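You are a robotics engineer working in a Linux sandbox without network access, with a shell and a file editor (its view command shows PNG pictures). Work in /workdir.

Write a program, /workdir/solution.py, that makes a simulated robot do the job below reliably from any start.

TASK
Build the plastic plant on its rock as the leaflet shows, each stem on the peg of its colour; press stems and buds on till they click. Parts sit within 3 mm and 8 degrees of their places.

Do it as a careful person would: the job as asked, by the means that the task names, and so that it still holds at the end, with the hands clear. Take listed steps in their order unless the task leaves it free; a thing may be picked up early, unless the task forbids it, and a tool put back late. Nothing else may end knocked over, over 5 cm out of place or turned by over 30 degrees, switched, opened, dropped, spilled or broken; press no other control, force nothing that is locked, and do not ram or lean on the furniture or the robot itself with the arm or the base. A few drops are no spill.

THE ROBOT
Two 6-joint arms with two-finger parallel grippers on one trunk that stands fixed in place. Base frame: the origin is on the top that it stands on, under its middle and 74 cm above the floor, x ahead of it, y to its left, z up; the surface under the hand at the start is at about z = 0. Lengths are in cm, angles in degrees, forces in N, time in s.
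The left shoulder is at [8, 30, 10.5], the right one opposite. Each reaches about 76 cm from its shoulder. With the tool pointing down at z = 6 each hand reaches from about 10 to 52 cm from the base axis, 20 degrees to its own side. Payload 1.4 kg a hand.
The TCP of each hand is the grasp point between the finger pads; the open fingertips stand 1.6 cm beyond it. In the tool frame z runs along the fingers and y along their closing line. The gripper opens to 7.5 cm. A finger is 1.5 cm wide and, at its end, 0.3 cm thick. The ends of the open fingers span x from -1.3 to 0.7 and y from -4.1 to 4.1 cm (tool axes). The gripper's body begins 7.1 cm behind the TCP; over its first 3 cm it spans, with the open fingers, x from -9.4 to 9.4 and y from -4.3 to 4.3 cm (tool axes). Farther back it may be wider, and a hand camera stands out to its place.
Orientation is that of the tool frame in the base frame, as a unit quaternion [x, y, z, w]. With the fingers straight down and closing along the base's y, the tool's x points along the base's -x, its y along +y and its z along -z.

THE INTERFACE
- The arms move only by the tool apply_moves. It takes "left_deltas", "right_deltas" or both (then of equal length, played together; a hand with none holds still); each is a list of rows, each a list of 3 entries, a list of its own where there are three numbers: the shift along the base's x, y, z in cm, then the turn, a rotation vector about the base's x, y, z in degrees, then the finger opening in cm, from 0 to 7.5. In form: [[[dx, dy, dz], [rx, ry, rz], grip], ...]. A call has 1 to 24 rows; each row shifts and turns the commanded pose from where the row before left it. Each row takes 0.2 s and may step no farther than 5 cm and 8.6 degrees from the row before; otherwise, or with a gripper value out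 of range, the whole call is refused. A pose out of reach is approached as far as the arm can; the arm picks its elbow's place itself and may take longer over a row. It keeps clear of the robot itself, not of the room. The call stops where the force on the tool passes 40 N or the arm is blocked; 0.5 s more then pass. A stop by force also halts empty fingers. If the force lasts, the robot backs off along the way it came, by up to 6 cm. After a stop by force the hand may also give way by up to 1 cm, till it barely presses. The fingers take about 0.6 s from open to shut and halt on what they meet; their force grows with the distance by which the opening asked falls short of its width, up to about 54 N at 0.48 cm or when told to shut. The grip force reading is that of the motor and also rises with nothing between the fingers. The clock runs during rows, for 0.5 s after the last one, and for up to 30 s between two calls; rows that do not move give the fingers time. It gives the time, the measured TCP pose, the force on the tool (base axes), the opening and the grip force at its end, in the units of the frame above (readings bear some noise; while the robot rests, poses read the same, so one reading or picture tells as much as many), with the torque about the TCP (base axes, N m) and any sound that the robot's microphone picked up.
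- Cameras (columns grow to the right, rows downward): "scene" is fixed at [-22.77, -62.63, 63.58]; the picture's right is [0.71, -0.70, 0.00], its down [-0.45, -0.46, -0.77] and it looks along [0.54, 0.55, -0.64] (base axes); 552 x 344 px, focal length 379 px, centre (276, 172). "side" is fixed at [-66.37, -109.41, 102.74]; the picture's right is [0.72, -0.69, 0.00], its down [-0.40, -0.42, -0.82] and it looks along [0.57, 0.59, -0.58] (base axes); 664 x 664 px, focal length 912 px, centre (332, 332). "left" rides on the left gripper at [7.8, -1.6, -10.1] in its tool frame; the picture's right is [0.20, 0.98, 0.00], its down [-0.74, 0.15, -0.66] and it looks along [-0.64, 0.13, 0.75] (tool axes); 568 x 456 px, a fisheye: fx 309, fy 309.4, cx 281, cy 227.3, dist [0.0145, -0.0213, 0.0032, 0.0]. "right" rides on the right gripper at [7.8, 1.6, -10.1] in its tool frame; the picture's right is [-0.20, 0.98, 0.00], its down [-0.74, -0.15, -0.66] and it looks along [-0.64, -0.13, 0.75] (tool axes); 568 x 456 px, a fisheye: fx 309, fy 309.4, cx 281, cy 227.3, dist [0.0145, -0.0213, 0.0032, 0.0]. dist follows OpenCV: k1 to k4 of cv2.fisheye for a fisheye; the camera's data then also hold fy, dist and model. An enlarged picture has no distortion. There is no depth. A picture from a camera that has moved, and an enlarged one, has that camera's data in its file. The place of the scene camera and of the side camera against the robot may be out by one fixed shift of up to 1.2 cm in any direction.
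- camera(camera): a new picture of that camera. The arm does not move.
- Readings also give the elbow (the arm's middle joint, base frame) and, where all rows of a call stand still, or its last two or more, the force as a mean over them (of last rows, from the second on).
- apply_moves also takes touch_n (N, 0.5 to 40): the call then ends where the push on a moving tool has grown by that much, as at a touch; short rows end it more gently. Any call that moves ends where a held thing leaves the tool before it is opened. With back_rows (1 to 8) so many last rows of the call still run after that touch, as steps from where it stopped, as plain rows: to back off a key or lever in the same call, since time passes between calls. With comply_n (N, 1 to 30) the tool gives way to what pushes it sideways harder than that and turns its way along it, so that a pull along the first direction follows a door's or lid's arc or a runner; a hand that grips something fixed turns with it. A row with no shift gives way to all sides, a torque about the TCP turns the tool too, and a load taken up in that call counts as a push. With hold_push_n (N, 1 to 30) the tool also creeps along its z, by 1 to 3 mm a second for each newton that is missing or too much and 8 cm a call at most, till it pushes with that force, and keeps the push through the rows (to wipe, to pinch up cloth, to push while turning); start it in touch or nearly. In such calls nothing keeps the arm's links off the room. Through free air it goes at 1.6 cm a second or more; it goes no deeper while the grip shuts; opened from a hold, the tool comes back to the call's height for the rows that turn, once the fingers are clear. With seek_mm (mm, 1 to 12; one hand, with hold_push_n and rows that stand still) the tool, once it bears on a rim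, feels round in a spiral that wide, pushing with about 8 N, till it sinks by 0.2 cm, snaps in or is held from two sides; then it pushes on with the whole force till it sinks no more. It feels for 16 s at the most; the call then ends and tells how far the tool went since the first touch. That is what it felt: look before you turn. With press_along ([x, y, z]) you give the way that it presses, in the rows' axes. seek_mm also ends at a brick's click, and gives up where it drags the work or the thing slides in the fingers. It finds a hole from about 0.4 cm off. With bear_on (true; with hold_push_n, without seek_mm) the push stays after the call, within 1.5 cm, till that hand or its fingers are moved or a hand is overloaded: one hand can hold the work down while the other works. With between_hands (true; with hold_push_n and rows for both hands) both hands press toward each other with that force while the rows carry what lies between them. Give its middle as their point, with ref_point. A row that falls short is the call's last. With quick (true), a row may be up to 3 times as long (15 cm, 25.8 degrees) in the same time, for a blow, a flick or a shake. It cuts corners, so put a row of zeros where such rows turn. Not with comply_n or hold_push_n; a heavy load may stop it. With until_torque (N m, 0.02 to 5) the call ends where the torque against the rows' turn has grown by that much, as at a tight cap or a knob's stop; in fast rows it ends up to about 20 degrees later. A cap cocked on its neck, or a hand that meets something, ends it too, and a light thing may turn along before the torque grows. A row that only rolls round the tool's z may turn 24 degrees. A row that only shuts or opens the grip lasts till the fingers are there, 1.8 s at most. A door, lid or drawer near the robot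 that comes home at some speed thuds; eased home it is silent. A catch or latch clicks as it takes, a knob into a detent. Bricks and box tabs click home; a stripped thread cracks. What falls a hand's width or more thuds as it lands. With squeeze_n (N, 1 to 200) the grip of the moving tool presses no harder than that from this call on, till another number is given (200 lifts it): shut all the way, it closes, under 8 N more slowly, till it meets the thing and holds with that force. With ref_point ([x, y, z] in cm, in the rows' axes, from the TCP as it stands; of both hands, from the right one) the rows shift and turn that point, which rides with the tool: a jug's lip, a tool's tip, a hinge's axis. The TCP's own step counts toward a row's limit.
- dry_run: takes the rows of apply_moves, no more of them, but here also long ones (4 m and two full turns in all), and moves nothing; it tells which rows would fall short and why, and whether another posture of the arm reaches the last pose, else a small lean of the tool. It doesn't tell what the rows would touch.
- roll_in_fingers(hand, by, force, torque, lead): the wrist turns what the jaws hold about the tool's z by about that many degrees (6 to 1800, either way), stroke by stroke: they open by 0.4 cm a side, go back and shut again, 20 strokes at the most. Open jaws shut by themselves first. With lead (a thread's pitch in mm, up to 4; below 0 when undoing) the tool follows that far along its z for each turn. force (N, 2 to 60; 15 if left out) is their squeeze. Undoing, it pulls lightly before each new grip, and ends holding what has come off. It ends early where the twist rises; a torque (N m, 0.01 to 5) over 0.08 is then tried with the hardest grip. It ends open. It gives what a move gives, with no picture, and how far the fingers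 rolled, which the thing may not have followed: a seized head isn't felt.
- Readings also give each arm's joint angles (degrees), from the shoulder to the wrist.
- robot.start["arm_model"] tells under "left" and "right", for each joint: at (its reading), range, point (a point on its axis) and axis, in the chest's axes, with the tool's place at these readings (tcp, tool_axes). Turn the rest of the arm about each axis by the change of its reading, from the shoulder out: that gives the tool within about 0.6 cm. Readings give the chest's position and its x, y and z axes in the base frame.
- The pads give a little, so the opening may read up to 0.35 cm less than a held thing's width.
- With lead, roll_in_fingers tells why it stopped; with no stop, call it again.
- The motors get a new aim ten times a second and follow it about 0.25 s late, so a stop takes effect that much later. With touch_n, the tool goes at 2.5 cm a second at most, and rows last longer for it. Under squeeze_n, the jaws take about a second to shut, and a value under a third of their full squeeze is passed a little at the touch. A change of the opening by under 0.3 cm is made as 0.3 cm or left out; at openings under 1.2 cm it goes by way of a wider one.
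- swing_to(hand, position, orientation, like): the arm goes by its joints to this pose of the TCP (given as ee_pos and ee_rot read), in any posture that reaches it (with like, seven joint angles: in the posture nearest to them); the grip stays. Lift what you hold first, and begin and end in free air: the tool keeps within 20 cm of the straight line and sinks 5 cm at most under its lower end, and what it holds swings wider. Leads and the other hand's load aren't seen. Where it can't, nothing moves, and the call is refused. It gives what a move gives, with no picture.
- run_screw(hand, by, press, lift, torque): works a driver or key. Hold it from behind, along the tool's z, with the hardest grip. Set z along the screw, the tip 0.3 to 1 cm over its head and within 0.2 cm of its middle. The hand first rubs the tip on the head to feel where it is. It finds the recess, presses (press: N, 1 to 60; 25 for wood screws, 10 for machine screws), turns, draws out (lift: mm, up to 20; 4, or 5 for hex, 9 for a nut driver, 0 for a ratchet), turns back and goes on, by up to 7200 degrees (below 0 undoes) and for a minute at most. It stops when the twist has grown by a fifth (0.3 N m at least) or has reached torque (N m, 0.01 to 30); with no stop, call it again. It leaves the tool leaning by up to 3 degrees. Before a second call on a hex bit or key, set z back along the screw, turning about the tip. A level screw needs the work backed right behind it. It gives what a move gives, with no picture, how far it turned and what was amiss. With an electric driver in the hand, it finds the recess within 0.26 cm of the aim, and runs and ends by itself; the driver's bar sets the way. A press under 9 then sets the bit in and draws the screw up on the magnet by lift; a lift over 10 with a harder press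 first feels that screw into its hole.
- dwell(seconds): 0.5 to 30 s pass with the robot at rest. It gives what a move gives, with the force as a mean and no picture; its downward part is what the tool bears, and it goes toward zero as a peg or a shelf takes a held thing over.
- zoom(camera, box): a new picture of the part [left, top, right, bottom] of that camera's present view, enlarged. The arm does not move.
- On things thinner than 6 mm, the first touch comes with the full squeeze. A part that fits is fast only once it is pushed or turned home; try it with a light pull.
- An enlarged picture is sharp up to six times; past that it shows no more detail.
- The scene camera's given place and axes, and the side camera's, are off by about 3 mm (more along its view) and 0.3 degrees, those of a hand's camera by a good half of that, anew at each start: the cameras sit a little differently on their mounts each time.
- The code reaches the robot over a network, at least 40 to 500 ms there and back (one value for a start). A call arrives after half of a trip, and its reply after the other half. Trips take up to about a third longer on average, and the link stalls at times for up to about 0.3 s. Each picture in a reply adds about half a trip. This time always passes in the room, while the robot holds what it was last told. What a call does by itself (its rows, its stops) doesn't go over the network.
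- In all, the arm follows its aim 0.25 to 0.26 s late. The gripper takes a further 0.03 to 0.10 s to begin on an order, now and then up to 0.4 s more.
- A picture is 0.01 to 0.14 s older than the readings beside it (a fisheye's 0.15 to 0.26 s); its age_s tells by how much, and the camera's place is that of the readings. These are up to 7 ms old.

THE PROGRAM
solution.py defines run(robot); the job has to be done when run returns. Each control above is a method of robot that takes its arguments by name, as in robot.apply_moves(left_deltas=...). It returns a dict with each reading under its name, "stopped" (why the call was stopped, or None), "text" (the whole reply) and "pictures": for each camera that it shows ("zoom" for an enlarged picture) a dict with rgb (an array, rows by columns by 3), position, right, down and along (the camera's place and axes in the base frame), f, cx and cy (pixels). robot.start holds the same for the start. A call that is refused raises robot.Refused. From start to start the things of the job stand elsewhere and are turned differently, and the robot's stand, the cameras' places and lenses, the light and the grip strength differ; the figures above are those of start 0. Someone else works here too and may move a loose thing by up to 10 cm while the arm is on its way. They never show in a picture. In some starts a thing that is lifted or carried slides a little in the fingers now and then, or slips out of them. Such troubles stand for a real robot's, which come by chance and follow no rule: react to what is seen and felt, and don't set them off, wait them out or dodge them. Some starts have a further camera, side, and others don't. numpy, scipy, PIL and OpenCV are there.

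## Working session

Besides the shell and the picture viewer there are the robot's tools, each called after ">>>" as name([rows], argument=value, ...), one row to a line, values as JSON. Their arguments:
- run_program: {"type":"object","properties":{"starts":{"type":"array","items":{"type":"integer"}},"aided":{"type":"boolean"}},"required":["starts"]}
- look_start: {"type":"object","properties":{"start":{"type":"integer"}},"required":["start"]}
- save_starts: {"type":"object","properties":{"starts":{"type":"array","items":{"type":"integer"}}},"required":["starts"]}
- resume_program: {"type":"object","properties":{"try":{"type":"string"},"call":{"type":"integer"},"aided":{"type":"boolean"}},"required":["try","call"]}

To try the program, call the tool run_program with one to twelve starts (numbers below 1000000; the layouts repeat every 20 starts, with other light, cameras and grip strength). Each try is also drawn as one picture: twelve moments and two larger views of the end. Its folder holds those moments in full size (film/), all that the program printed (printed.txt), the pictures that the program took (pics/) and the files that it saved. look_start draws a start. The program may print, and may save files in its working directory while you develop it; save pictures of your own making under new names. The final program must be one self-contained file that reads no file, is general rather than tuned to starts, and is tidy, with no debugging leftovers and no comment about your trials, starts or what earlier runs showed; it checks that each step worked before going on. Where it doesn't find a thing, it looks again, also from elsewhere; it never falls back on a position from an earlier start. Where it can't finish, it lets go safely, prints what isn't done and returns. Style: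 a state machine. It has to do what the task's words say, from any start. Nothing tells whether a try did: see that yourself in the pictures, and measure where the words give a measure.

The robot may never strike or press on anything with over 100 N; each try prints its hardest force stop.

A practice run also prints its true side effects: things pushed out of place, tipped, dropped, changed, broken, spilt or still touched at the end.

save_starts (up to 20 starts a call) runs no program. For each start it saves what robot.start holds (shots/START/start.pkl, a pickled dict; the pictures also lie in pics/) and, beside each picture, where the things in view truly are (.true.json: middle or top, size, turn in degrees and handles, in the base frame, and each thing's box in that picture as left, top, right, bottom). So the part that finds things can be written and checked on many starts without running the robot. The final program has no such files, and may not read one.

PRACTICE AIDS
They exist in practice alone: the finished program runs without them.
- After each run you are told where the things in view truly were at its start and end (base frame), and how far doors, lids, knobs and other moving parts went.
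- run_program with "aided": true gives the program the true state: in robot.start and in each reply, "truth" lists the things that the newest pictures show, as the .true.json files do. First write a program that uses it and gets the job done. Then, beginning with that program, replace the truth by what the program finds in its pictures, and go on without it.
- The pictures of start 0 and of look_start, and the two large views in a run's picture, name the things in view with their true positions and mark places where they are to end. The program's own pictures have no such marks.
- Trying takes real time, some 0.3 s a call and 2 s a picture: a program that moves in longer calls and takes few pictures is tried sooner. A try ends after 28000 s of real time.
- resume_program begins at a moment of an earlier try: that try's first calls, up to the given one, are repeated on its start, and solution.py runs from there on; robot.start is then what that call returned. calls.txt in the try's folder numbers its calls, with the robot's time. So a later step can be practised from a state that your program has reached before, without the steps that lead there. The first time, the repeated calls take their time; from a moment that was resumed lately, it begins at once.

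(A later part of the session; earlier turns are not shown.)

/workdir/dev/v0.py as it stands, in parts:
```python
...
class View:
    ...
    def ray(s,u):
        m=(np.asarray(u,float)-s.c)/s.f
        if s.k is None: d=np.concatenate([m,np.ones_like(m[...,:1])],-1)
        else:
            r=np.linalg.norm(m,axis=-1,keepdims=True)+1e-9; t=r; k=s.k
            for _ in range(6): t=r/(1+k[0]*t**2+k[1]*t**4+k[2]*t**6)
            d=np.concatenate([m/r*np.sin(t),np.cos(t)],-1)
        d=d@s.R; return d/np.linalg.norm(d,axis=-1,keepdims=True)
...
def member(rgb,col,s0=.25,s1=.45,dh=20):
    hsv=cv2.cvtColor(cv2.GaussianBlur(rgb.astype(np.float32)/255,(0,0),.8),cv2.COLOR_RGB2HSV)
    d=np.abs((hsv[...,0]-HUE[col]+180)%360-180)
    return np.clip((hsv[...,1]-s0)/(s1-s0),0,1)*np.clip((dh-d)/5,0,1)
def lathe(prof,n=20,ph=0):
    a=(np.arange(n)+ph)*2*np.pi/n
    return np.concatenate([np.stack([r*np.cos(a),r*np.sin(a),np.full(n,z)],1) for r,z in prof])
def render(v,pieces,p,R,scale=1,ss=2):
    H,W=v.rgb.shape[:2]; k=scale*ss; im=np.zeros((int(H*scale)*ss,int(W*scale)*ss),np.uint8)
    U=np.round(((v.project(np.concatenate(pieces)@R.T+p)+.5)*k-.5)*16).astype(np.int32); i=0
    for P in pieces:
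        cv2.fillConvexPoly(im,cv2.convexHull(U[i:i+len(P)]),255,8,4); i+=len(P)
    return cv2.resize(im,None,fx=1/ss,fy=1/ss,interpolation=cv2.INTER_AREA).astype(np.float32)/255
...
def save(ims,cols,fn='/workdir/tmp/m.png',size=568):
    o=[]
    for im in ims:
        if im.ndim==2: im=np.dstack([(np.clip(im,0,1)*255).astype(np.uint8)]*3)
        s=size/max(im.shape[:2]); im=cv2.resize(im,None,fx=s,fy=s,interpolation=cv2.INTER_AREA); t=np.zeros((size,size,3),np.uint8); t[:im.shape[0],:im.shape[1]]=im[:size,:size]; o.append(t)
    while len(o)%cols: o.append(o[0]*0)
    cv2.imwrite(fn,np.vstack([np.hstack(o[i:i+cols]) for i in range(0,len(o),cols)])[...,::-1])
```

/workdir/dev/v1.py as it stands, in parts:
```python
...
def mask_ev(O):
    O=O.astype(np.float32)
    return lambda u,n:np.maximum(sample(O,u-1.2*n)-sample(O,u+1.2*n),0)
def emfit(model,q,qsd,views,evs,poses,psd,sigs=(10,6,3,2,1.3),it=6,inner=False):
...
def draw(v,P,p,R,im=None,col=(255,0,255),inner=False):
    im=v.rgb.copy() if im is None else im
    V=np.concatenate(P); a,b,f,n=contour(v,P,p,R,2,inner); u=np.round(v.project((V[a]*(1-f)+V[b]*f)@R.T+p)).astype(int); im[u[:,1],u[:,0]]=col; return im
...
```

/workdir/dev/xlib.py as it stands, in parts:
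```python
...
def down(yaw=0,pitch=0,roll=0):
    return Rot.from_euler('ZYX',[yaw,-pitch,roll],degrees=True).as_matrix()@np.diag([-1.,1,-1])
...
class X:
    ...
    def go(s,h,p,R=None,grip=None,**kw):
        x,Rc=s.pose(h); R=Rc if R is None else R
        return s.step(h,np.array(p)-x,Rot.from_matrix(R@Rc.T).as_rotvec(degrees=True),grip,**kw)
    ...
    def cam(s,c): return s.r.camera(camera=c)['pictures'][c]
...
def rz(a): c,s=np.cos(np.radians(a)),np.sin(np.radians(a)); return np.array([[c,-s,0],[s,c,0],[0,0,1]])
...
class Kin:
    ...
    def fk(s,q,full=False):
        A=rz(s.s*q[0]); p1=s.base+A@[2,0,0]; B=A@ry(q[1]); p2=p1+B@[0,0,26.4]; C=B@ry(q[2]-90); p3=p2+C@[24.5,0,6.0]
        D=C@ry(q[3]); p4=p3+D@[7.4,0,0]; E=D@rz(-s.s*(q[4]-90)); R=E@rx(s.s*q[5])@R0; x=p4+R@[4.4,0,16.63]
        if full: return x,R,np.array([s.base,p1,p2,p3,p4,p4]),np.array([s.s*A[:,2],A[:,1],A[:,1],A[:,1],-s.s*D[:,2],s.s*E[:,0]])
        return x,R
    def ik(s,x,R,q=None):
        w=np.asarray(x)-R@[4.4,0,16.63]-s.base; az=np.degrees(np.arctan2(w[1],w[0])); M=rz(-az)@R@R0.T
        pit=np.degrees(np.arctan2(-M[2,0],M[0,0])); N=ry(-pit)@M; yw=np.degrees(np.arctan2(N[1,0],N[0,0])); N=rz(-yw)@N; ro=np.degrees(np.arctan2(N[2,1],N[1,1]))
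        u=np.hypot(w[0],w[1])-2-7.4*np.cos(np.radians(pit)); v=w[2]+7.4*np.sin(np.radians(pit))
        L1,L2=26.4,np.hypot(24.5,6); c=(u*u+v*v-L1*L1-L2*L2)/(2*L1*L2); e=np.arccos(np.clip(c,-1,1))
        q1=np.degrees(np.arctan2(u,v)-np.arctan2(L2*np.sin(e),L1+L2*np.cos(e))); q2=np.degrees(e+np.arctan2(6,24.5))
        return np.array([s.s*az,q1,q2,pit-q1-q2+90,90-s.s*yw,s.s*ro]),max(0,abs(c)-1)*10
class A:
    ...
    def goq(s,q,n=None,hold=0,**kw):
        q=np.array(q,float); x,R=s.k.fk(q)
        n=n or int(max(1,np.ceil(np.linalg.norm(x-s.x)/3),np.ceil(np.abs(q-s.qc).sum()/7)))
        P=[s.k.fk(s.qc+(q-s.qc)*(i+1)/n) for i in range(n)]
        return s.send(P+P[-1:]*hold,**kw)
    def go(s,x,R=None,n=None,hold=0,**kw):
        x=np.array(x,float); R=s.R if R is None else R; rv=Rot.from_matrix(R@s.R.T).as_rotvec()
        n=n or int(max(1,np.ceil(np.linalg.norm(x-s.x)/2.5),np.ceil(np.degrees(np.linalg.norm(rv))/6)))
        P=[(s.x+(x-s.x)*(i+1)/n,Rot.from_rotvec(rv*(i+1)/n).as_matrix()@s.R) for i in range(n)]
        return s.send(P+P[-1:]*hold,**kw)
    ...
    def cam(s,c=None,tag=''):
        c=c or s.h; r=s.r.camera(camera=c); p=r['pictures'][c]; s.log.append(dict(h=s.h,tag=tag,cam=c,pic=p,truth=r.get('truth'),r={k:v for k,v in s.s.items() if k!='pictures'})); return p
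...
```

View /workdir/tmp/m.png

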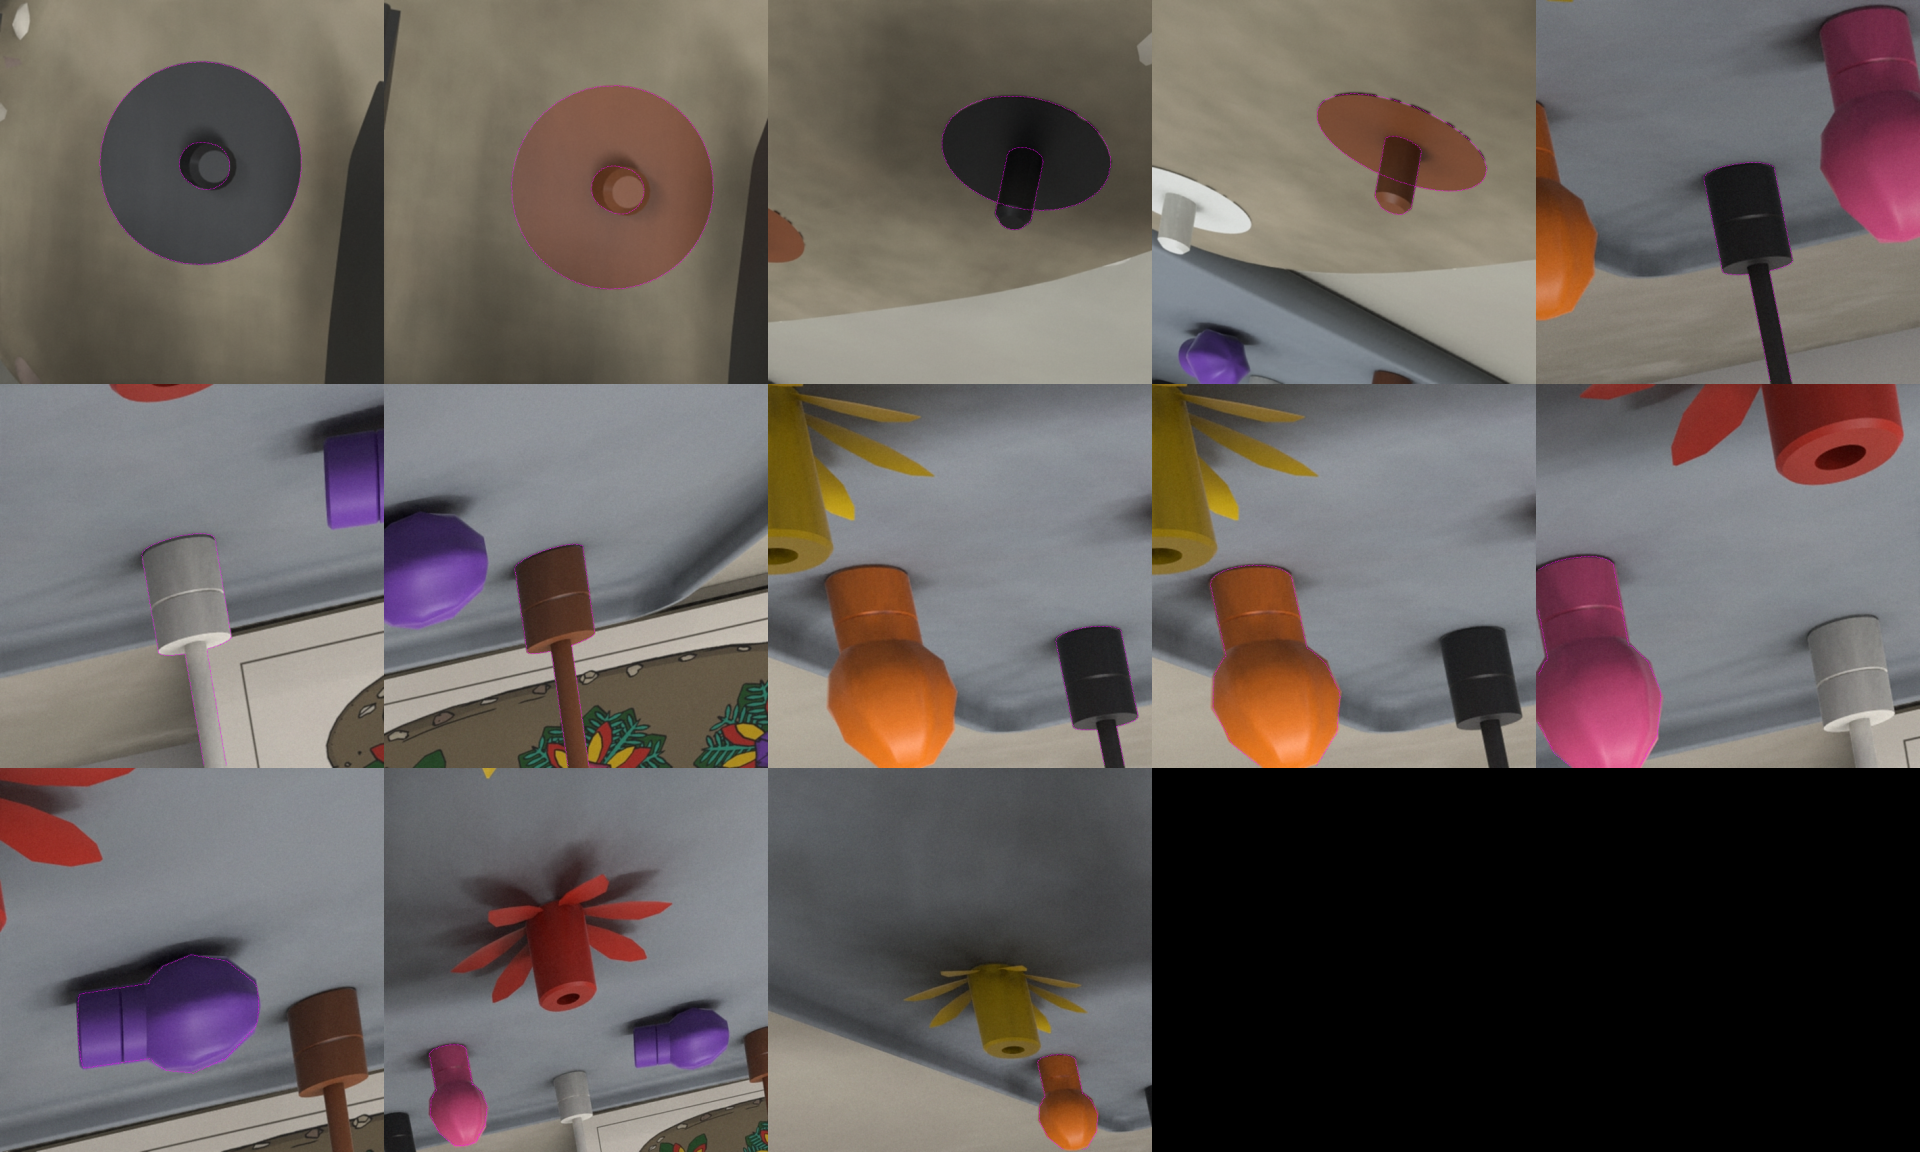

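```bash
cd /workdir; cat > dev/e6.py <<'E'
def run(robot):
    log=[]; rng=np.random.default_rng(1)
    rock=[t for t in robot.start['truth'] if 'rock' in t['name']]
    ry_=rock[0]['centre'][1] if rock else 2
    arms={h:A(robot,h,log) for h in('left','right')}
    for h,a in arms.items():
        s=1 if h=='left' else -1
        a.go([34,29*s,16],down(0,15))
    for h,a in arms.items():
        s=1 if h=='left' else -1; n=0
        while n<26:
            x=np.array([rng.uniform(24,37),ry_+s*rng.uniform(4,32),rng.uniform(9,19)])
            az=np.degrees(np.arctan2(x[1]-a.k.base[1],x[0]-6)); R=down(az+rng.uniform(-40,40),rng.uniform(0,45),rng.uniform(-12,12))
            q,e=a.k.ik(x,R)
            if e>0 or (q<a.k.rng[:,0]+5).any() or (q>a.k.rng[:,1]-5).any(): continue
            c=x+R@[7.8,0,-10.1]; al=R@[-.64,0,.75]
            P=np.array([[xx,ry_+s*yy,1] for xx in(27,36,45 if s>0 else 33) for yy in(17,25,33)])-c
            ang=np.degrees(np.arccos(P@al/np.linalg.norm(P,axis=1)))
            if (ang<42).sum()<5 or np.hypot(c[0]-6,c[1]-a.k.base[1])<14: continue
            a.goq(q,hold=2); a.cam(); n+=1
        a.go([34,29*s,16],down(0,15))
    pickle.dump(dict(log=log,start={k:v for k,v in robot.start.items()}),open('log.pkl','wb'))
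E
cat dev/xlib.py dev/e6.py > solution.py
```

```text
(no output)
```

>>> run_program(starts=[2,3,24], aided=true)

```text
start 2: the program ran to its end; ended at 273 s after 117 calls; force stops 0; side effects: none; picture: runs/011_start2/film.png
truly, at the start (base frame, cm): cast rock base middle [33.0, 2.0, 1.4], turned -90.0 degrees; broad green leaf ring middle [45.0, 18.8, 1.3], turned 90.0 degrees; feathery teal leaf ring middle [45.0, 26.7, 1.3], turned 113.0 degrees; feathery teal leaf ring middle [36.0, 26.7, 1.3], turned 136.0 degrees; red leaf ring middle [33.7, -22.7, 1.3], turned 159.0 degrees; small yellow leaf ring middle [33.8, -30.7, 1.3], turned -178.0 degrees; broad green leaf ring middle [36.0, 34.6, 1.3], turned 101.0 degrees; broad green leaf ring middle [36.0, 18.8, 1.3], turned 124.0 degrees; feathery teal leaf ring middle [27.0, 34.6, 1.3], turned 147.0 degrees; feathery teal leaf ring middle [27.0, 26.7, 1.3], turned 170.0 degrees; red leaf ring middle [15.5, -33.1, 0.9], turned -100.0 degrees; small yellow leaf ring middle [33.8, -14.7, 1.3], turned -144.0 degrees; broad green leaf ring middle [27.0, 18.8, 1.3], turned 112.0 degrees; red leaf ring middle [26.6, -14.6, 1.3], turned 135.0 degrees; small yellow leaf ring middle [26.7, -22.7, 1.3], turned 158.0 degrees; black plant stem middle [46.0, -30.7, 6.3], turned -90.0 degrees
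truly, at the end (base frame, cm): cast rock base middle [33.0, 2.0, 1.4], turned -90.0 degrees; broad green leaf ring middle [45.0, 18.8, 1.3], turned 90.0 degrees; feathery teal leaf ring middle [45.0, 26.7, 1.3], turned 113.0 degrees; feathery teal leaf ring middle [36.0, 26.7, 1.3], turned 136.0 degrees; red leaf ring middle [33.7, -22.7, 1.3], turned 159.0 degrees; small yellow leaf ring middle [33.8, -30.7, 1.3], turned -178.0 degrees; broad green leaf ring middle [36.0, 34.6, 1.3], turned 101.0 degrees; broad green leaf ring middle [36.0, 18.8, 1.3], turned 124.0 degrees; feathery teal leaf ring middle [27.0, 34.6, 1.3], turned 147.0 degrees; feathery teal leaf ring middle [27.0, 26.7, 1.3], turned 170.0 degrees; red leaf ring middle [15.5, -33.1, 0.9], turned -100.0 degrees; small yellow leaf ring middle [33.8, -14.7, 1.3], turned -144.0 degrees; broad green leaf ring middle [27.0, 18.8, 1.3], turned 112.0 degrees; red leaf ring middle [26.6, -14.6, 1.3], turned 135.0 degrees; small yellow leaf ring middle [26.7, -22.7, 1.3], turned 158.0 degrees; black plant stem middle [46.0, -30.7, 6.3], turned -90.0 degrees

start 3: the program ran to its end; ended at 241 s after 117 calls; force stops 0; side effects: none; picture: runs/011_start3/film.png
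truly, at the start (base frame, cm): cast rock base middle [33.0, 2.0, 1.4], turned -90.0 degrees; broad green leaf ring middle [45.0, 18.8, 1.3], turned 90.0 degrees; feathery teal leaf ring middle [45.0, 26.7, 1.3], turned 113.0 degrees; feathery teal leaf ring middle [36.0, 26.7, 1.3], turned 136.0 degrees; red leaf ring middle [33.7, -22.7, 1.3], turned 159.0 degrees; small yellow leaf ring middle [33.8, -30.7, 1.3], turned -178.0 degrees; broad green leaf ring middle [36.0, 34.6, 1.3], turned 101.0 degrees; broad green leaf ring middle [36.0, 18.8, 1.3], turned 124.0 degrees; feathery teal leaf ring middle [27.0, 34.6, 1.3], turned 147.0 degrees; feathery teal leaf ring middle [27.0, 26.7, 1.3], turned 170.0 degrees; red leaf ring middle [16.2, -30.4, 0.9], turned -34.0 degrees; small yellow leaf ring middle [33.8, -14.7, 1.3], turned -144.0 degrees; broad green leaf ring middle [27.0, 18.8, 1.3], turned 112.0 degrees; red leaf ring middle [26.6, -14.6, 1.3], turned 135.0 degrees; small yellow leaf ring middle [26.7, -22.7, 1.3], turned 158.0 degrees; black plant stem middle [46.0, -30.7, 6.3], turned -90.0 degrees
truly, at the end (base frame, cm): cast rock base middle [33.0, 2.0, 1.4], turned -90.0 degrees; broad green leaf ring middle [45.0, 18.8, 1.3], turned 90.0 degrees; feathery teal leaf ring middle [45.0, 26.7, 1.3], turned 113.0 degrees; feathery teal leaf ring middle [36.0, 26.7, 1.3], turned 136.0 degrees; red leaf ring middle [33.7, -22.7, 1.3], turned 159.0 degrees; small yellow leaf ring middle [33.8, -30.7, 1.3], turned -178.0 degrees; broad green leaf ring middle [36.0, 34.6, 1.3], turned 101.0 degrees; broad green leaf ring middle [36.0, 18.8, 1.3], turned 124.0 degrees; feathery teal leaf ring middle [27.0, 34.6, 1.3], turned 147.0 degrees; feathery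 teal leaf ring middle [27.0, 26.7, 1.3], turned 170.0 degrees; red leaf ring middle [16.2, -30.4, 0.9], turned -34.0 degrees; small yellow leaf ring middle [33.8, -14.7, 1.3], turned -144.0 degrees; broad green leaf ring middle [27.0, 18.8, 1.3], turned 112.0 degrees; red leaf ring middle [26.6, -14.6, 1.3], turned 135.0 degrees; small yellow leaf ring middle [26.7, -22.7, 1.3], turned 158.0 degrees; black plant stem middle [46.0, -30.7, 6.3], turned -90.0 degrees

start 24: the program ran to its end; ended at 269 s after 117 calls; force stops 0; side effects: none; picture: runs/011_start24/film.png
truly, at the start (base frame, cm): cast rock base middle [33.4, 2.4, 1.4], turned -90.0 degrees; broad green leaf ring middle [45.5, 19.1, 1.3], turned 90.0 degrees; feathery teal leaf ring middle [45.5, 27.0, 1.3], turned 113.0 degrees; feathery teal leaf ring middle [36.5, 27.0, 1.3], turned 136.0 degrees; red leaf ring middle [34.0, -22.3, 1.3], turned 159.0 degrees; small yellow leaf ring middle [34.1, -30.3, 1.3], turned -178.0 degrees; broad green leaf ring middle [36.6, 34.9, 1.3], turned 101.0 degrees; broad green leaf ring middle [36.5, 19.1, 1.3], turned 124.0 degrees; feathery teal leaf ring middle [27.6, 35.0, 1.3], turned 147.0 degrees; feathery teal leaf ring middle [27.5, 27.1, 1.3], turned 170.0 degrees; red leaf ring middle [25.3, -39.7, 0.9], turned -156.0 degrees; small yellow leaf ring middle [34.2, -14.3, 1.3], turned -144.0 degrees; broad green leaf ring middle [27.5, 19.2, 1.3], turned 112.0 degrees; red leaf ring middle [27.0, -14.2, 1.3], turned 135.0 degrees; small yellow leaf ring middle [27.0, -22.3, 1.3], turned 158.0 degrees; black plant stem middle [46.3, -30.4, 6.3], turned -90.0 degrees
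truly, at the end (base frame, cm): cast rock base middle [33.4, 2.4, 1.4], turned -90.0 degrees; broad green leaf ring middle [45.5, 19.1, 1.3], turned 90.0 degrees; feathery teal leaf ring middle [45.5, 27.0, 1.3], turned 113.0 degrees; feathery teal leaf ring middle [36.5, 27.0, 1.3], turned 136.0 degrees; red leaf ring middle [34.0, -22.3, 1.3], turned 159.0 degrees; small yellow leaf ring middle [34.1, -30.3, 1.3], turned -178.0 degrees; broad green leaf ring middle [36.6, 34.9, 1.3], turned 101.0 degrees; broad green leaf ring middle [36.5, 19.1, 1.3], turned 124.0 degrees; feathery teal leaf ring middle [27.6, 35.0, 1.3], turned 147.0 degrees; feathery teal leaf ring middle [27.5, 27.1, 1.3], turned 170.0 degrees; red leaf ring middle [25.3, -39.7, 0.9], turned -156.0 degrees; small yellow leaf ring middle [34.2, -14.3, 1.3], turned -144.0 degrees; broad green leaf ring middle [27.5, 19.2, 1.3], turned 112.0 degrees; red leaf ring middle [27.0, -14.2, 1.3], turned 135.0 degrees; small yellow leaf ring middle [27.0, -22.3, 1.3], turned 158.0 degrees; black plant stem middle [46.3, -30.4, 6.3], turned -90.0 degrees
```

```bash
ls /workdir/runs
```

```text
002_start6
003_start7
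004_start7
005_start7
006_start2
007_start2
008_start2
009_start2
010_start2
011_start2
011_start24
011_start3
```

```bash
cd /workdir; cat > dev/shapes.py <<'E'
from v1 import *
def hub(): return lathe([(.59,0),(.635,.05),(.635,1.75),(.59,1.8)])
def leaves(n,r,w,z0,sl):
    leaf=np.array([[a,s*b,z0+sl*a+t] for a,b in zip(r,w) for s in(1,-1) for t in (-.015,.015)])
    return [hub()]+[leaf@rz(360/n*i).T for i in range(n)]
def fronds():
    Z=lambda a:-.02+.26*a; wr=.11; rt=2.88
    F=[np.array([[a,s*b,Z(a)+t] for a,b in((.55,.3*wr),(1.3,.85*wr),(1.95,wr),(rt-.35,.6*wr),(rt,.01)) for s in(1,-1) for t in(-.012,.012)])]
    for k in range(6):
        for s in(1,-1):
            a=1.08+.278*k; u=k/2.5-1; l=.8-.04*u-.24*u*u; d=np.array([np.cos(1.13),s*np.sin(1.13)]); e=np.array([-d[1],d[0]])
            pts=[np.array([a,0])+d*l*t+e*.09*b for t,b in((0,.3),(0,-.3),(.3,.85),(.3,-.85),(.58,1),(.58,-1),(.85,.6),(.85,-.6),(1,0))]
            F.append(np.array([[x,y,Z(x)+t] for x,y in pts for t in(-.012,.012)]))
    return [hub()]+[f@rz(60*i).T for i in range(6) for f in F]
SH=dict(green=leaves(6,[.55,1.35,2.09,2.73,3.07],[.18,.54,.67,.41,.04],.0,.245),teal=fronds(),
 red=leaves(7,[.55,1.18,1.75,2.2,2.47],[.1,.33,.41,.25,.03],0,.32),yellow=leaves(8,[.55,1.05,1.54,1.9,2.1],[.06,.21,.27,.16,.02],-.08,.41))
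E
cat > dev/c1.py <<'E'
import sys; sys.path.insert(0,'dev')
from shapes import *
from xlib import Kin
out=[]; ims=[]
for st in (2,3,24):
    D=pickle.load(open(f'runs/011_start{st}/log.pkl','rb')); T={}
    for e in D['log']:
        for t in e.get('truth') or []:
            if 'ring' in t['name']: T[tuple(t['centre'])]=t
    prev=None; last={'left':(np.zeros(3),np.eye(3)),'right':(np.zeros(3),np.eye(3))}
    for e in D['log']:
        if 'pic' not in e: prev=e; continue
        v=View(e['pic']); h=e['h']; P=[]; cen=np.array([33,2+(25 if h=='left' else -22),1.])
        for t in T.values():
            c=np.array(t['centre']); col=[k for k in SH if k in t['name']][0]
            if np.linalg.norm(c-v.pos)>40 or (c-v.pos)@v.R[2]<.5*np.linalg.norm(c-v.pos): continue
            P+=[x@rz(t['yaw']).T+c-[0,0,.9]-cen for x in SH[col]]
        O=np.max([member(v.rgb,'green',.25,.4),member(v.rgb,'teal',.22,.42),member(v.rgb,'red',.4,.6,12),member(v.rgb,'yellow',.45,.7,12)],0)
        m=render(v,P,cen,np.eye(3),1,1); cc=cv2.matchTemplate(cv2.copyMakeBorder(cv2.GaussianBlur(O,(0,0),2),35,35,35,35,0),m,cv2.TM_CCORR); u=np.array(cv2.minMaxLoc(cc)[3])-35
        a=v.ray(v.c); b=v.ray(v.c+u); R=Rot.from_rotvec(np.cross(a,b)).as_matrix(); p=v.pos+R@(cen-v.pos)
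        # region refinement
        x=np.zeros(6); 
        def pose(x): Rr=Rot.from_rotvec(x[3:],degrees=True).as_matrix(); return p+x[:3],Rr@R
        wgt=cv2.erode((v.rgb.max(2)>75).astype(np.uint8)|(O>.3),np.ones((3,3)))
        for sig in(6,6,4,4,3,2):
            f=lambda x:(cv2.GaussianBlur(render(v,P,*pose(x),1,1)*wgt,(0,0),sig))[::3,::3].ravel()
            r=f(x)-cv2.GaussianBlur(O*wgt,(0,0),sig)[::3,::3].ravel(); st_=np.r_[[.15]*3,[.7]*3]
            J=np.array([(f(x+st_*ei)-f(x-st_*ei))/2 for ei in np.eye(6)]).T; x-=st_*np.linalg.solve(J.T@J+.01*np.eye(6),J.T@r)
        q,poses,Q=emfit(lambda q:P,[],[],[v],[mask_ev(O)],[pose(x)],[2,2,2,5,5,5],(1.5,1),4)
        p,R=poses[0]
        # believed = R@(true-cen)+p  -> true = R.T@(believed-p)+cen
        x=np.array(e['r'][h+'_ee_pos']); xt=R.T@(x-p)+cen; rv=Rot.from_matrix(R.T).as_rotvec(degrees=True); Rt=Rot.from_quat(e['r'][h+'_ee_rot']).as_matrix()
        qq=np.array(e['r'][h+'_joint angles'])[Kin.idx]
        out.append(dict(st=st,h=h,q=qq,qc=prev['qc'],x=x,R=Rt,dx=xt-x,rv=rv,Q=Q[0]))
        print(st,h,np.round(qq),np.round(xt-x,2),np.round(rv,1),np.round(Rt.T@rv,1),round(Q[0],2),flush=True)
        if st==2 and len(out)%6==0: ims.append(draw(v,P,p,R))
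pickle.dump(out,open('tmp/cal.pkl','wb')); save(ims,4,size=480)
E
time python3 dev/c1.py > tmp/c1.txt; awk 'NR%3==0' tmp/c1.txt
```

```text
2 left [ 13.  -8. 100.  81.  94.  32.] [ 0.22 -0.05  0.13] [-1.6 -0.8  2.7] [ 1.4 -0.2 -3. ] 0.49
2 left [ 15.   4. 106.  63.  81.  -6.] [ 0.13 -0.08  0.02] [-1.4 -0.3  3.1] [ 0.7 -1.3 -3.1] 0.5
2 left [ 39.  -5. 112.  66. 108.  34.] [ 0.01 -0.17 -0.14] [-1.7 -0.6  2.9] [ 0.8 -0.1 -3.4] 0.56
2 left [ -1. -13. 114.  50.  71. -21.] [-0.04 -0.37  0.33] [-1.9 -0.4  2.3] [ 0.1 -1.4 -2.7] 0.61
2 left [ 23. -13. 114.  63.  84.  22.] [ 0.11 -0.11  0.14] [-1.6 -0.   2.8] [ 1.  -0.7 -3. ] 0.53
2 left [ 20.  -0. 110.  62.  99. -28.] [-0.07 -0.37 -0.17] [-1.9 -1.1  2.8] [ 0.4 -1.5 -3.2] 0.53
2 left [ 41.  -1. 102.  74. 102.   2.] [-0.16 -0.27 -0.13] [-1.8 -0.5  3.1] [ 0.7 -0.8 -3.5] 0.54
2 left [ 23. -20. 124.  42. 106.  30.] [-0.02 -0.23  0.17] [-2.5 -0.8  1.4] [ 1.2 -0.4 -2.6] 0.54
2 right [12.  4. 98. 69. 90. 32.] [-0.09  0.01  0.27] [-0.1 -0.6 -1.1] [ 0.  -0.7  1. ] 0.7
2 right [ 10.  -6. 116.  63.  82.  27.] [ 0.05 -0.    0.39] [ 0.4  0.3 -0.8] [-0.2  0.2  0.9] 0.66
2 right [  5.   6.  97.  74. 100.  36.] [0.02 0.3  0.31] [-0.  -0.6 -0.3] [-0.3 -0.5  0.4] 0.69
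2 right [ 33.  -1.  99.  73.  84. -16.] [-0.05 -0.04  0.48] [-0.4  0.9 -1. ] [-0.3  0.8  1.1] 0.7
2 right [ 24.   2. 101.  71.  91.  18.] [-0.01  0.24  0.41] [-0.3  0.5 -0.7] [0.3 0.5 0.7] 0.69
2 right [ 17.  11.  83.  79.  82. -38.] [-0.36  0.16  0.57] [-0.9 -0.  -1.3] [0.8 0.7 1.3] 0.68
2 right [ 16.   1. 107.  57.  73. -28.] [-0.23  0.02  0.32] [-0.4  1.1 -0.8] [-0.2  0.9  1.1] 0.71
2 right [ 14. -11. 103.  67.  90.  17.] [-0.68  0.07  0.1 ] [ 0.4 -1.8 -0.9] [-0.2 -1.9  0.8] 0.66
2 right [ 28.  -1.  94.  77. 115.  43.] [-0.99  0.33  0.11] [ 0.3 -3.6 -0.5] [-0.9 -3.2  1.6] 0.68
3 left [ 14.   7.  93.  70.  99. -10.] [-0.17 -0.36  0.1 ] [ 0.1 -2.4 -3.1] [-0.7 -2.7  2.8] 0.46
3 left [ -2. -12. 107.  65.  82. -14.] [-0.1  -0.    0.28] [ 1.  -3.1 -3.3] [-0.4 -2.6  3.9] 0.5
3 left [23. 18. 84. 75. 97. 27.] [-0.14 -0.36  0.01] [-0.5 -2.2 -3.6] [ 1.  -2.4  3.3] 0.47
3 left [17. 11. 96. 70. 87. 26.] [-0.12 -0.31 -0.02] [-0.4 -2.9 -3.9] [ 0.9 -2.5  4.1] 0.47
3 left [  7.   3. 106.  72.  81. -13.] [ 0.09 -0.23 -0.16] [-0.5 -3.4 -3.7] [-0.7 -2.7  4.2] 0.44
3 left [ 27. -15. 126.  44. 118.  33.] [-0.35 -0.56  0.37] [ 1.1 -1.2 -3.4] [ 1.2 -1.9  3.1] 0.47
3 left [ 39.  -3. 107.  55. 110.  38.] [-0.28 -0.55  0.3 ] [ 0.6 -1.4 -3.2] [ 1.  -1.6  3.1] 0.51
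3 left [ 23.   1. 102.  64.  95.  17.] [-0.19 -0.25  0.18] [ 0.1 -2.8 -3.5] [ 0.5 -2.8  3.4] 0.44
3 left [  9. -16. 111.  57.  88. -15.] [-0.2  -0.26  0.5 ] [ 1.4 -3.  -3.3] [-0.8 -2.5  3.9] 0.51
3 right [  3.  -9. 101.  77.  74. -38.] [-0.04 -0.32  0.1 ] [-2.3  1.2 -1.3] [1.2 2.3 1.2] 0.67
3 right [ 25. -17. 116.  54. 102.  31.] [0.07 0.06 0.12] [-2.  -0.8 -2. ] [ 2.5 -1.2  0.7] 0.7
3 right [ 12. -26. 129.  44.  70. -34.] [-0.17 -0.25 -0.09] [-1.6  1.2 -1.8] [1.2 2.1 1.3] 0.66
3 right [ 24. -12. 116.  55.  91. -23.] [ 0.03 -0.14  0.27] [-1.9  0.1 -1.5] [1.6 1.7 0.8] 0.71
3 right [ 21.  -8. 104.  74. 109.  42.] [0.04 0.08 0.18] [-2.3 -1.5 -1. ] [ 1.8 -2.2  0.7] 0.69
3 right [ 31. -29. 136.  33.  91.  13.] [-0.01 -0.07  0.08] [-1.6 -0.1 -2.3] [2.7 0.2 0.9] 0.69
3 right [ 13.  -8. 111.  60.  70. -27.] [-0.08 -0.18  0.04] [-2.5  1.1 -1.3] [1.7 2.2 1.2] 0.72
3 right [ 42. -15. 118.  58. 128.  50.] [-0.21 -0.1   0.29] [-1.3 -3.6 -1.2] [ 1.2 -3.7  1.2] 0.66
24 left [ -8.  -8. 116.  61.  96.  33.] [-0.18  0.05  0.1 ] [ 1.6 -1.5 -1.8] [ 0.2 -2.2  1.9] 0.45
24 left [-11. -12. 112.  54.  68. -25.] [-0.42 -0.19  0.35] [ 3.2 -2.2 -0.2] [-2.9 -0.8  2.3] 0.56
24 left [22. 18. 84. 75. 97. 27.] [-0.06 -0.24 -0.02] [ 1.  -2.5 -1.6] [-0.6 -2.7  1.4] 0.47
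24 left [16. 11. 96. 70. 87. 26.] [-0.1  -0.05 -0.05] [ 1.2 -2.7 -1.9] [-0.6 -2.7  2.1] 0.45
24 left [  7.   3. 107.  71.  81. -13.] [-0.04  0.06 -0.17] [ 1.1 -2.9 -2.1] [-1.9 -2.   2.5] 0.44
24 left [ 19.  -1. 110.  62.  99. -28.] [-0.07 -0.27  0.18] [ 1.  -2.6 -1.7] [-2.4 -1.4  1.6] 0.46
24 left [ 40.  -2. 102.  74. 102.   2.] [-0.11 -0.34  0.22] [ 0.2 -2.7 -1.6] [-1.6 -2.3  1.3] 0.48
24 left [ 22. -21. 125.  42. 106.  30.] [-0.29 -0.27  0.47] [ 1.5 -2.4 -1. ] [-0.1 -2.5  1.6] 0.48
24 left [ -4.   1.  91.  74.  81. -32.] [-0.27  0.01  0.23] [ 2.1 -2.4 -1.2] [-2.6 -1.1  2.1] 0.5
24 right [  4.  -9. 101.  77.  74. -38.] [0.11 0.02 0.06] [ 0.7 -0.6 -0.7] [ 0.1 -1.   0.6] 0.6
24 right [ 43. -23. 132.  35. 105.  30.] [-0.13  0.18  0.43] [ 1.5 -0.3 -0.8] [-0.7 -0.7  1.5] 0.66
24 right [ 34.  -7. 113.  68. 108.  34.] [0.02 0.09 0.13] [ 1.4 -0.9 -1.4] [-1.  -0.5  1.8] 0.67
24 right [ 29. -29. 139.  30. 107.  26.] [-0.02  0.    0.35] [ 1.6 -0.9 -0.3] [-1.1 -0.9  1.3] 0.63
24 right [ 24.   3. 101.  71.  91.  18.] [0.19 0.07 0.08] [ 0.9 -0.5 -0.9] [-0.7 -0.6  1. ] 0.68
24 right [ 18.  12.  82.  79.  82. -39.] [-0.51  0.3   0.25] [ 0.1 -2.5 -2. ] [ 2.3 -1.5  1.5] 0.67
24 right [ 17.   2. 106.  57.  73. -28.] [0.07 0.25 0.1 ] [ 0.4 -0.4 -1.1] [ 0.3 -0.7  0.9] 0.66
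24 right [ 14. -11. 103.  66.  91.  17.] [0.17 0.04 0.19] [ 0.5 -0.8 -1.4] [-0.  -0.9  1.4] 0.68
24 right [ 29.  -0.  94.  76. 115.  44.] [0.17 0.13 0.1 ] [ 1.  -1.1 -1.2] [-0.6 -0.5  1.7] 0.67
real	0m40.485s
user	0m40.381s
sys	0m0.394s
```

View /workdir/tmp/m.png

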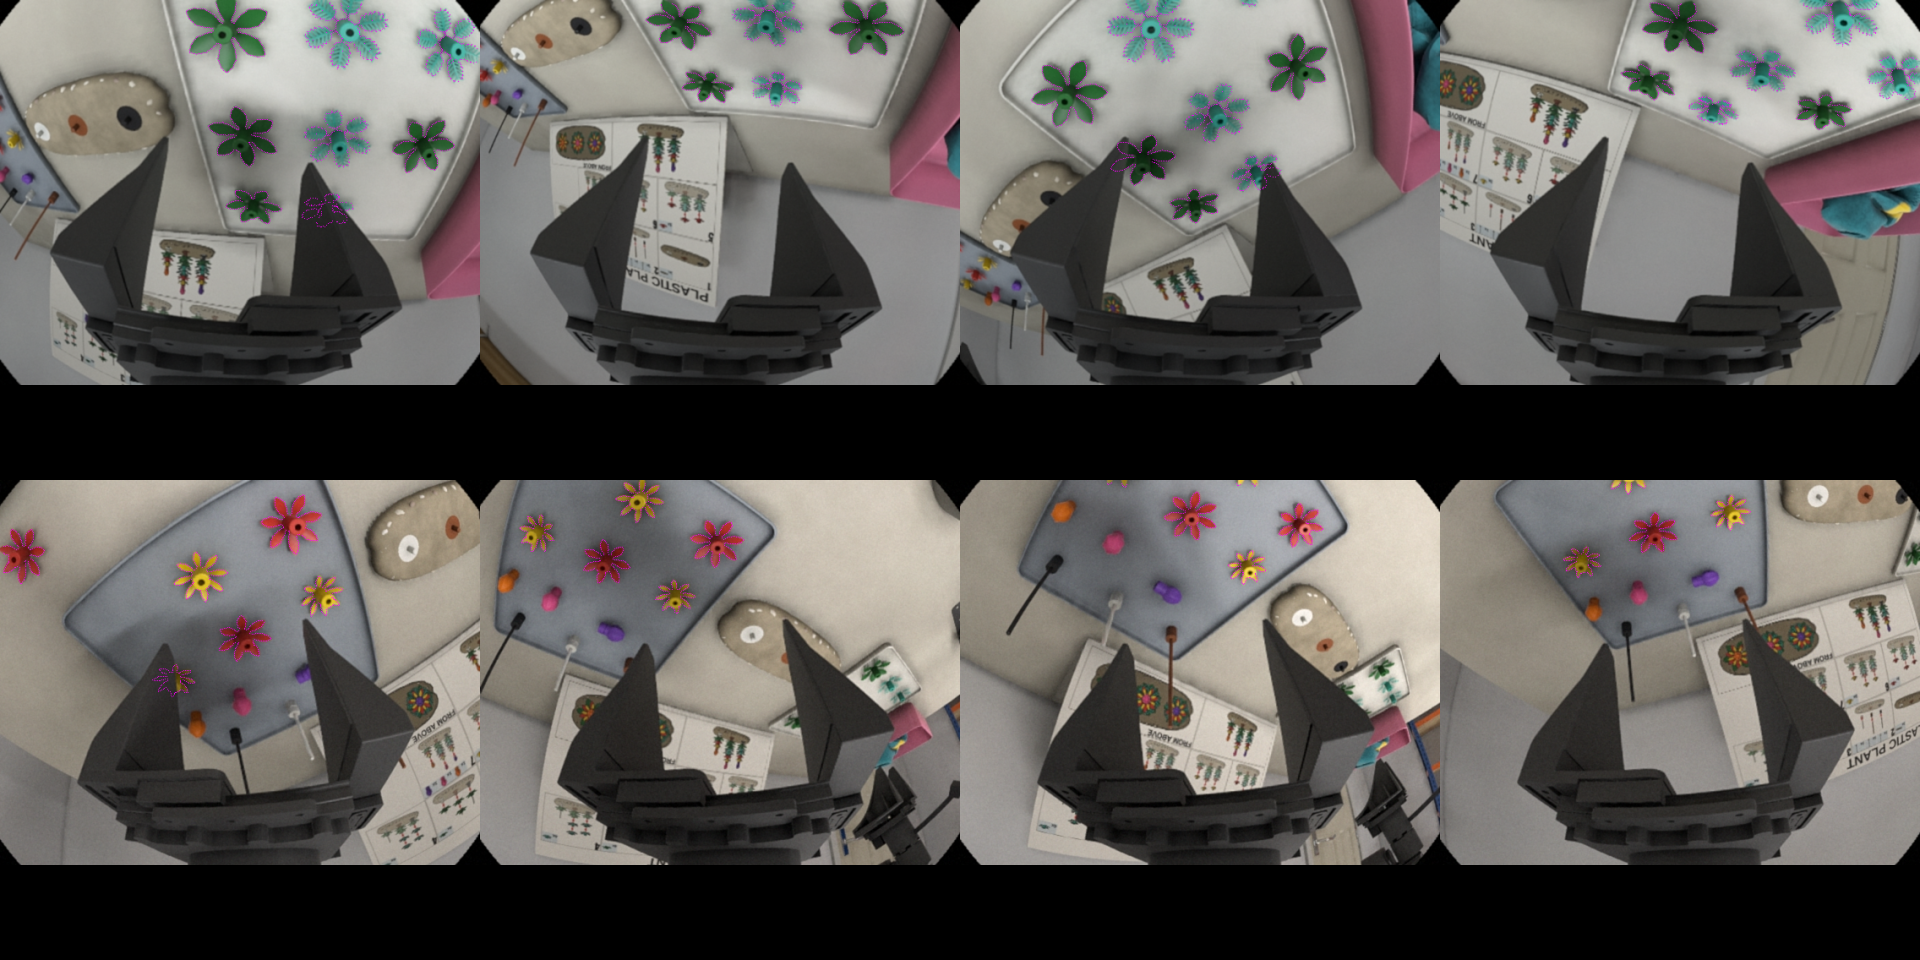

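```bash
cd /workdir; cat > dev/c2.py <<'E'
import sys; sys.path.insert(0,'dev')
from xlib import *
O=pickle.load(open('tmp/cal.pkl','rb'))
def sk(v): return np.array([[0,-v[2],v[1]],[v[2],0,-v[0]],[-v[1],v[0],0]])
for st in(2,3,24):
  for h in('left','right'):
    E=[o for o in O if o['st']==st and o['h']==h]; k=Kin(h); B={n:[] for n in('joint','wrot','trot','wpos','tpos','hys')}; y=[]
    for o in E:
        x,R,P,Ax=k.fk(o['q'],True); J=np.vstack([np.cross(Ax,x-P).T*np.pi/180,Ax.T]); Z=np.zeros((3,3)); I=np.eye(3)
        B['joint'].append(J); B['wrot'].append(np.vstack([Z,I])); B['trot'].append(np.vstack([Z,R])); B['wpos'].append(np.vstack([I,Z])); B['tpos'].append(np.vstack([R,Z])); B['hys'].append(J*np.sign(o['qc']-o['q']))
        y.append(np.r_[o['dx'],o['rv']])
    y=np.array(y); w=np.array([10,10,10,2,2,2.])
    for use in(['wrot','wpos'],['trot','tpos'],['joint'],['joint','tpos'],['joint','trot','tpos'],['joint','trot','tpos','hys']):
        A=np.concatenate([np.array(B[n]) for n in use],2); ww=np.ones(len(y))
        for _ in range(6):
            W=(ww[:,None]*w); c=np.linalg.lstsq(np.vstack([(A*W[...,None]).reshape(-1,A.shape[2]),.2*np.eye(A.shape[2])]),np.r_[(y*W).ravel(),np.zeros(A.shape[2])],rcond=None)[0]; r=y-A@c; ww=1/np.sqrt(1+((r*w)**2).sum(1)/6)
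        print(st,h,'+'.join(use).ljust(20),np.round(np.median(np.abs(r),0)*1.48,2),np.round(c,1))
E
python3 dev/c2.py
```

```text
2 left wrot+wpos            [0.14 0.14 0.15 0.3  0.44 0.49] [-1.8 -0.7  2.7  0.1 -0.2  0.1]
2 left trot+tpos            [0.1  0.1  0.13 0.26 0.68 0.33] [ 0.9 -0.9 -3.  -0.2 -0.2 -0. ]
2 left joint                [0.08 0.16 0.14 0.29 0.11 0.25] [-0.7 -0.7  0.6 -0.9 -1.   2.3]
2 left joint+tpos           [0.06 0.06 0.12 0.3  0.15 0.25] [-0.6 -1.2  1.6 -1.5 -1.1  2.5 -0.3  0.  -0.2]
2 left joint+trot+tpos      [0.07 0.06 0.12 0.19 0.18 0.22] [-0.8 -0.8  1.3 -1.1 -1.5  1.2 -0.4 -0.5 -1.2 -0.3 -0.  -0.2]
2 left joint+trot+tpos+hys  [0.08 0.05 0.07 0.24 0.2  0.14] [-0.7 -0.9  1.3 -1.1 -1.5  1.2 -0.4 -0.5 -1.2 -0.3 -0.  -0.2 -0.1  0.  -0.1 -0.1 -0.1 -0.1]
2 right wrot+wpos            [0.2  0.18 0.12 0.4  0.92 0.2 ] [-0.   0.3 -0.8 -0.2  0.1  0.3]
2 right trot+tpos            [0.1  0.09 0.08 0.39 0.67 0.19] [ 0.   0.3  0.8  0.   0.2 -0.3]
2 right joint                [0.22 0.18 0.09 0.39 0.36 0.21] [ 0.4  0.  -0.7  1.   0.2  1.2]
2 right joint+tpos           [0.1  0.09 0.1  0.38 0.46 0.22] [ 0.1  0.2  0.2 -0.1  0.2  1.  -0.1  0.1 -0.5]
2 right joint+trot+tpos      [0.09 0.09 0.11 0.38 0.34 0.23] [ 0.2  0.3  0.1 -0.   0.4  0.5 -0.3 -0.   0.5 -0.1  0.2 -0.5]
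2 right joint+trot+tpos+hys  [0.11 0.06 0.09 0.36 0.35 0.18] [ 0.2  0.4  0.1 -0.   0.4  0.5 -0.3 -0.   0.5 -0.   0.2 -0.5 -0.1 -0.2 -0.1 -0.  -0.  -0.1]
3 left wrot+wpos            [0.09 0.16 0.13 1.03 0.73 0.25] [ 0.4 -2.5 -3.5 -0.2 -0.3  0.2]
3 left trot+tpos            [0.2  0.14 0.15 1.13 0.5  0.53] [ 0.4 -2.3  3.7  0.  -0.3 -0.3]
3 left joint                [0.16 0.23 0.23 0.24 0.39 0.26] [ 1.2 -2.2  1.6 -1.8  0.3 -2.6]
3 left joint+tpos           [0.11 0.18 0.21 0.26 0.28 0.27] [ 0.9 -1.8  2.3 -2.9  0.2 -3.   0.1 -0.2 -0.6]
3 left joint+trot+tpos      [0.1  0.19 0.21 0.14 0.25 0.26] [ 0.7 -1.6  2.2 -2.8 -0.2 -1.6 -0.5 -0.3  1.6  0.  -0.  -0.6]
3 left joint+trot+tpos+hys  [0.07 0.16 0.17 0.24 0.41 0.29] [ 0.8 -1.8  2.4 -2.9 -0.2 -1.5 -0.5 -0.3  1.5 -0.   0.  -0.6  0.   0.1 -0.1 -0.1 -0.1 -0.2]
3 right wrot+wpos            [0.12 0.16 0.11 0.49 1.79 0.58] [-2.2 -0.4 -1.5 -0.  -0.1  0.1]
3 right trot+tpos            [0.15 0.14 0.1  0.71 2.63 0.41] [ 2.3 -0.7  0.8 -0.  -0.  -0.1]
3 right joint                [0.14 0.16 0.09 0.31 0.54 0.25] [ 1.4  0.3 -0.7  0.8  3.   2.1]
3 right joint+tpos           [0.1  0.09 0.08 0.31 0.5  0.26] [ 1.4  0.6 -0.4  0.3  3.   2.2  0.1 -0.  -0.2]
3 right joint+trot+tpos      [0.09 0.09 0.09 0.3  0.4  0.26] [ 1.5  0.8 -0.6  0.5  3.1  1.1 -0.1 -0.3  1.1  0.1  0.1 -0.2]
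3 right joint+trot+tpos+hys  [0.1  0.05 0.1  0.29 0.52 0.23] [ 1.4  0.9 -0.8  0.6  3.1  1.1 -0.1 -0.3  1.1  0.1  0.1 -0.2 -0.1 -0.1  0.  -0.  -0.1 -0.1]
24 left wrot+wpos            [0.11 0.22 0.1  0.49 0.38 0.54] [ 1.3 -2.4 -1.4 -0.2 -0.1  0.2]
24 left trot+tpos            [0.1  0.23 0.13 1.38 0.73 0.44] [-1.3 -2.   1.8  0.  -0.1 -0.2]
24 left joint                [0.13 0.18 0.18 0.24 0.31 0.25] [ 1.4 -2.1  1.6 -1.6  1.8 -0.5]
24 left joint+tpos           [0.08 0.18 0.19 0.24 0.27 0.25] [ 1.1 -1.8  2.1 -2.4  1.8 -0.8  0.1 -0.2 -0.4]
24 left joint+trot+tpos      [0.08 0.19 0.19 0.29 0.18 0.29] [ 0.9 -1.6  1.9 -2.2  1.4 -0.5 -0.4 -0.3  0.5  0.1 -0.1 -0.4]
24 left joint+trot+tpos+hys  [0.08 0.17 0.16 0.34 0.27 0.24] [ 1.  -1.7  2.  -2.3  1.4 -0.5 -0.4 -0.2  0.5  0.1 -0.1 -0.4  0.   0.1 -0.1 -0.1 -0.1 -0.1]
24 right wrot+wpos            [0.12 0.12 0.13 0.7  0.36 0.23] [ 0.9 -0.6 -1.   0.1  0.1  0.2]
24 right trot+tpos            [0.07 0.1  0.13 0.73 0.5  0.36] [-0.3 -0.7  1.2 -0.2  0.1 -0.1]
24 right joint                [0.1  0.12 0.12 0.37 0.28 0.27] [-0.2 -0.6  0.2 -0.6 -0.3  1. ]
24 right joint+tpos           [0.06 0.09 0.13 0.36 0.28 0.27] [-0.1 -0.9  1.  -1.1 -0.3  1.1 -0.2 -0.  -0.2]
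24 right joint+trot+tpos      [0.06 0.09 0.12 0.27 0.21 0.29] [-0.1 -1.   1.1 -1.2 -0.2  0.6 -0.1  0.1  0.6 -0.2  0.  -0.2]
24 right joint+trot+tpos+hys  [0.08 0.08 0.09 0.27 0.17 0.23] [-0.  -1.   1.  -1.1 -0.1  0.6 -0.1  0.2  0.6 -0.2  0.  -0.2 -0.   0.1 -0.1 -0.1 -0.  -0. ]
```

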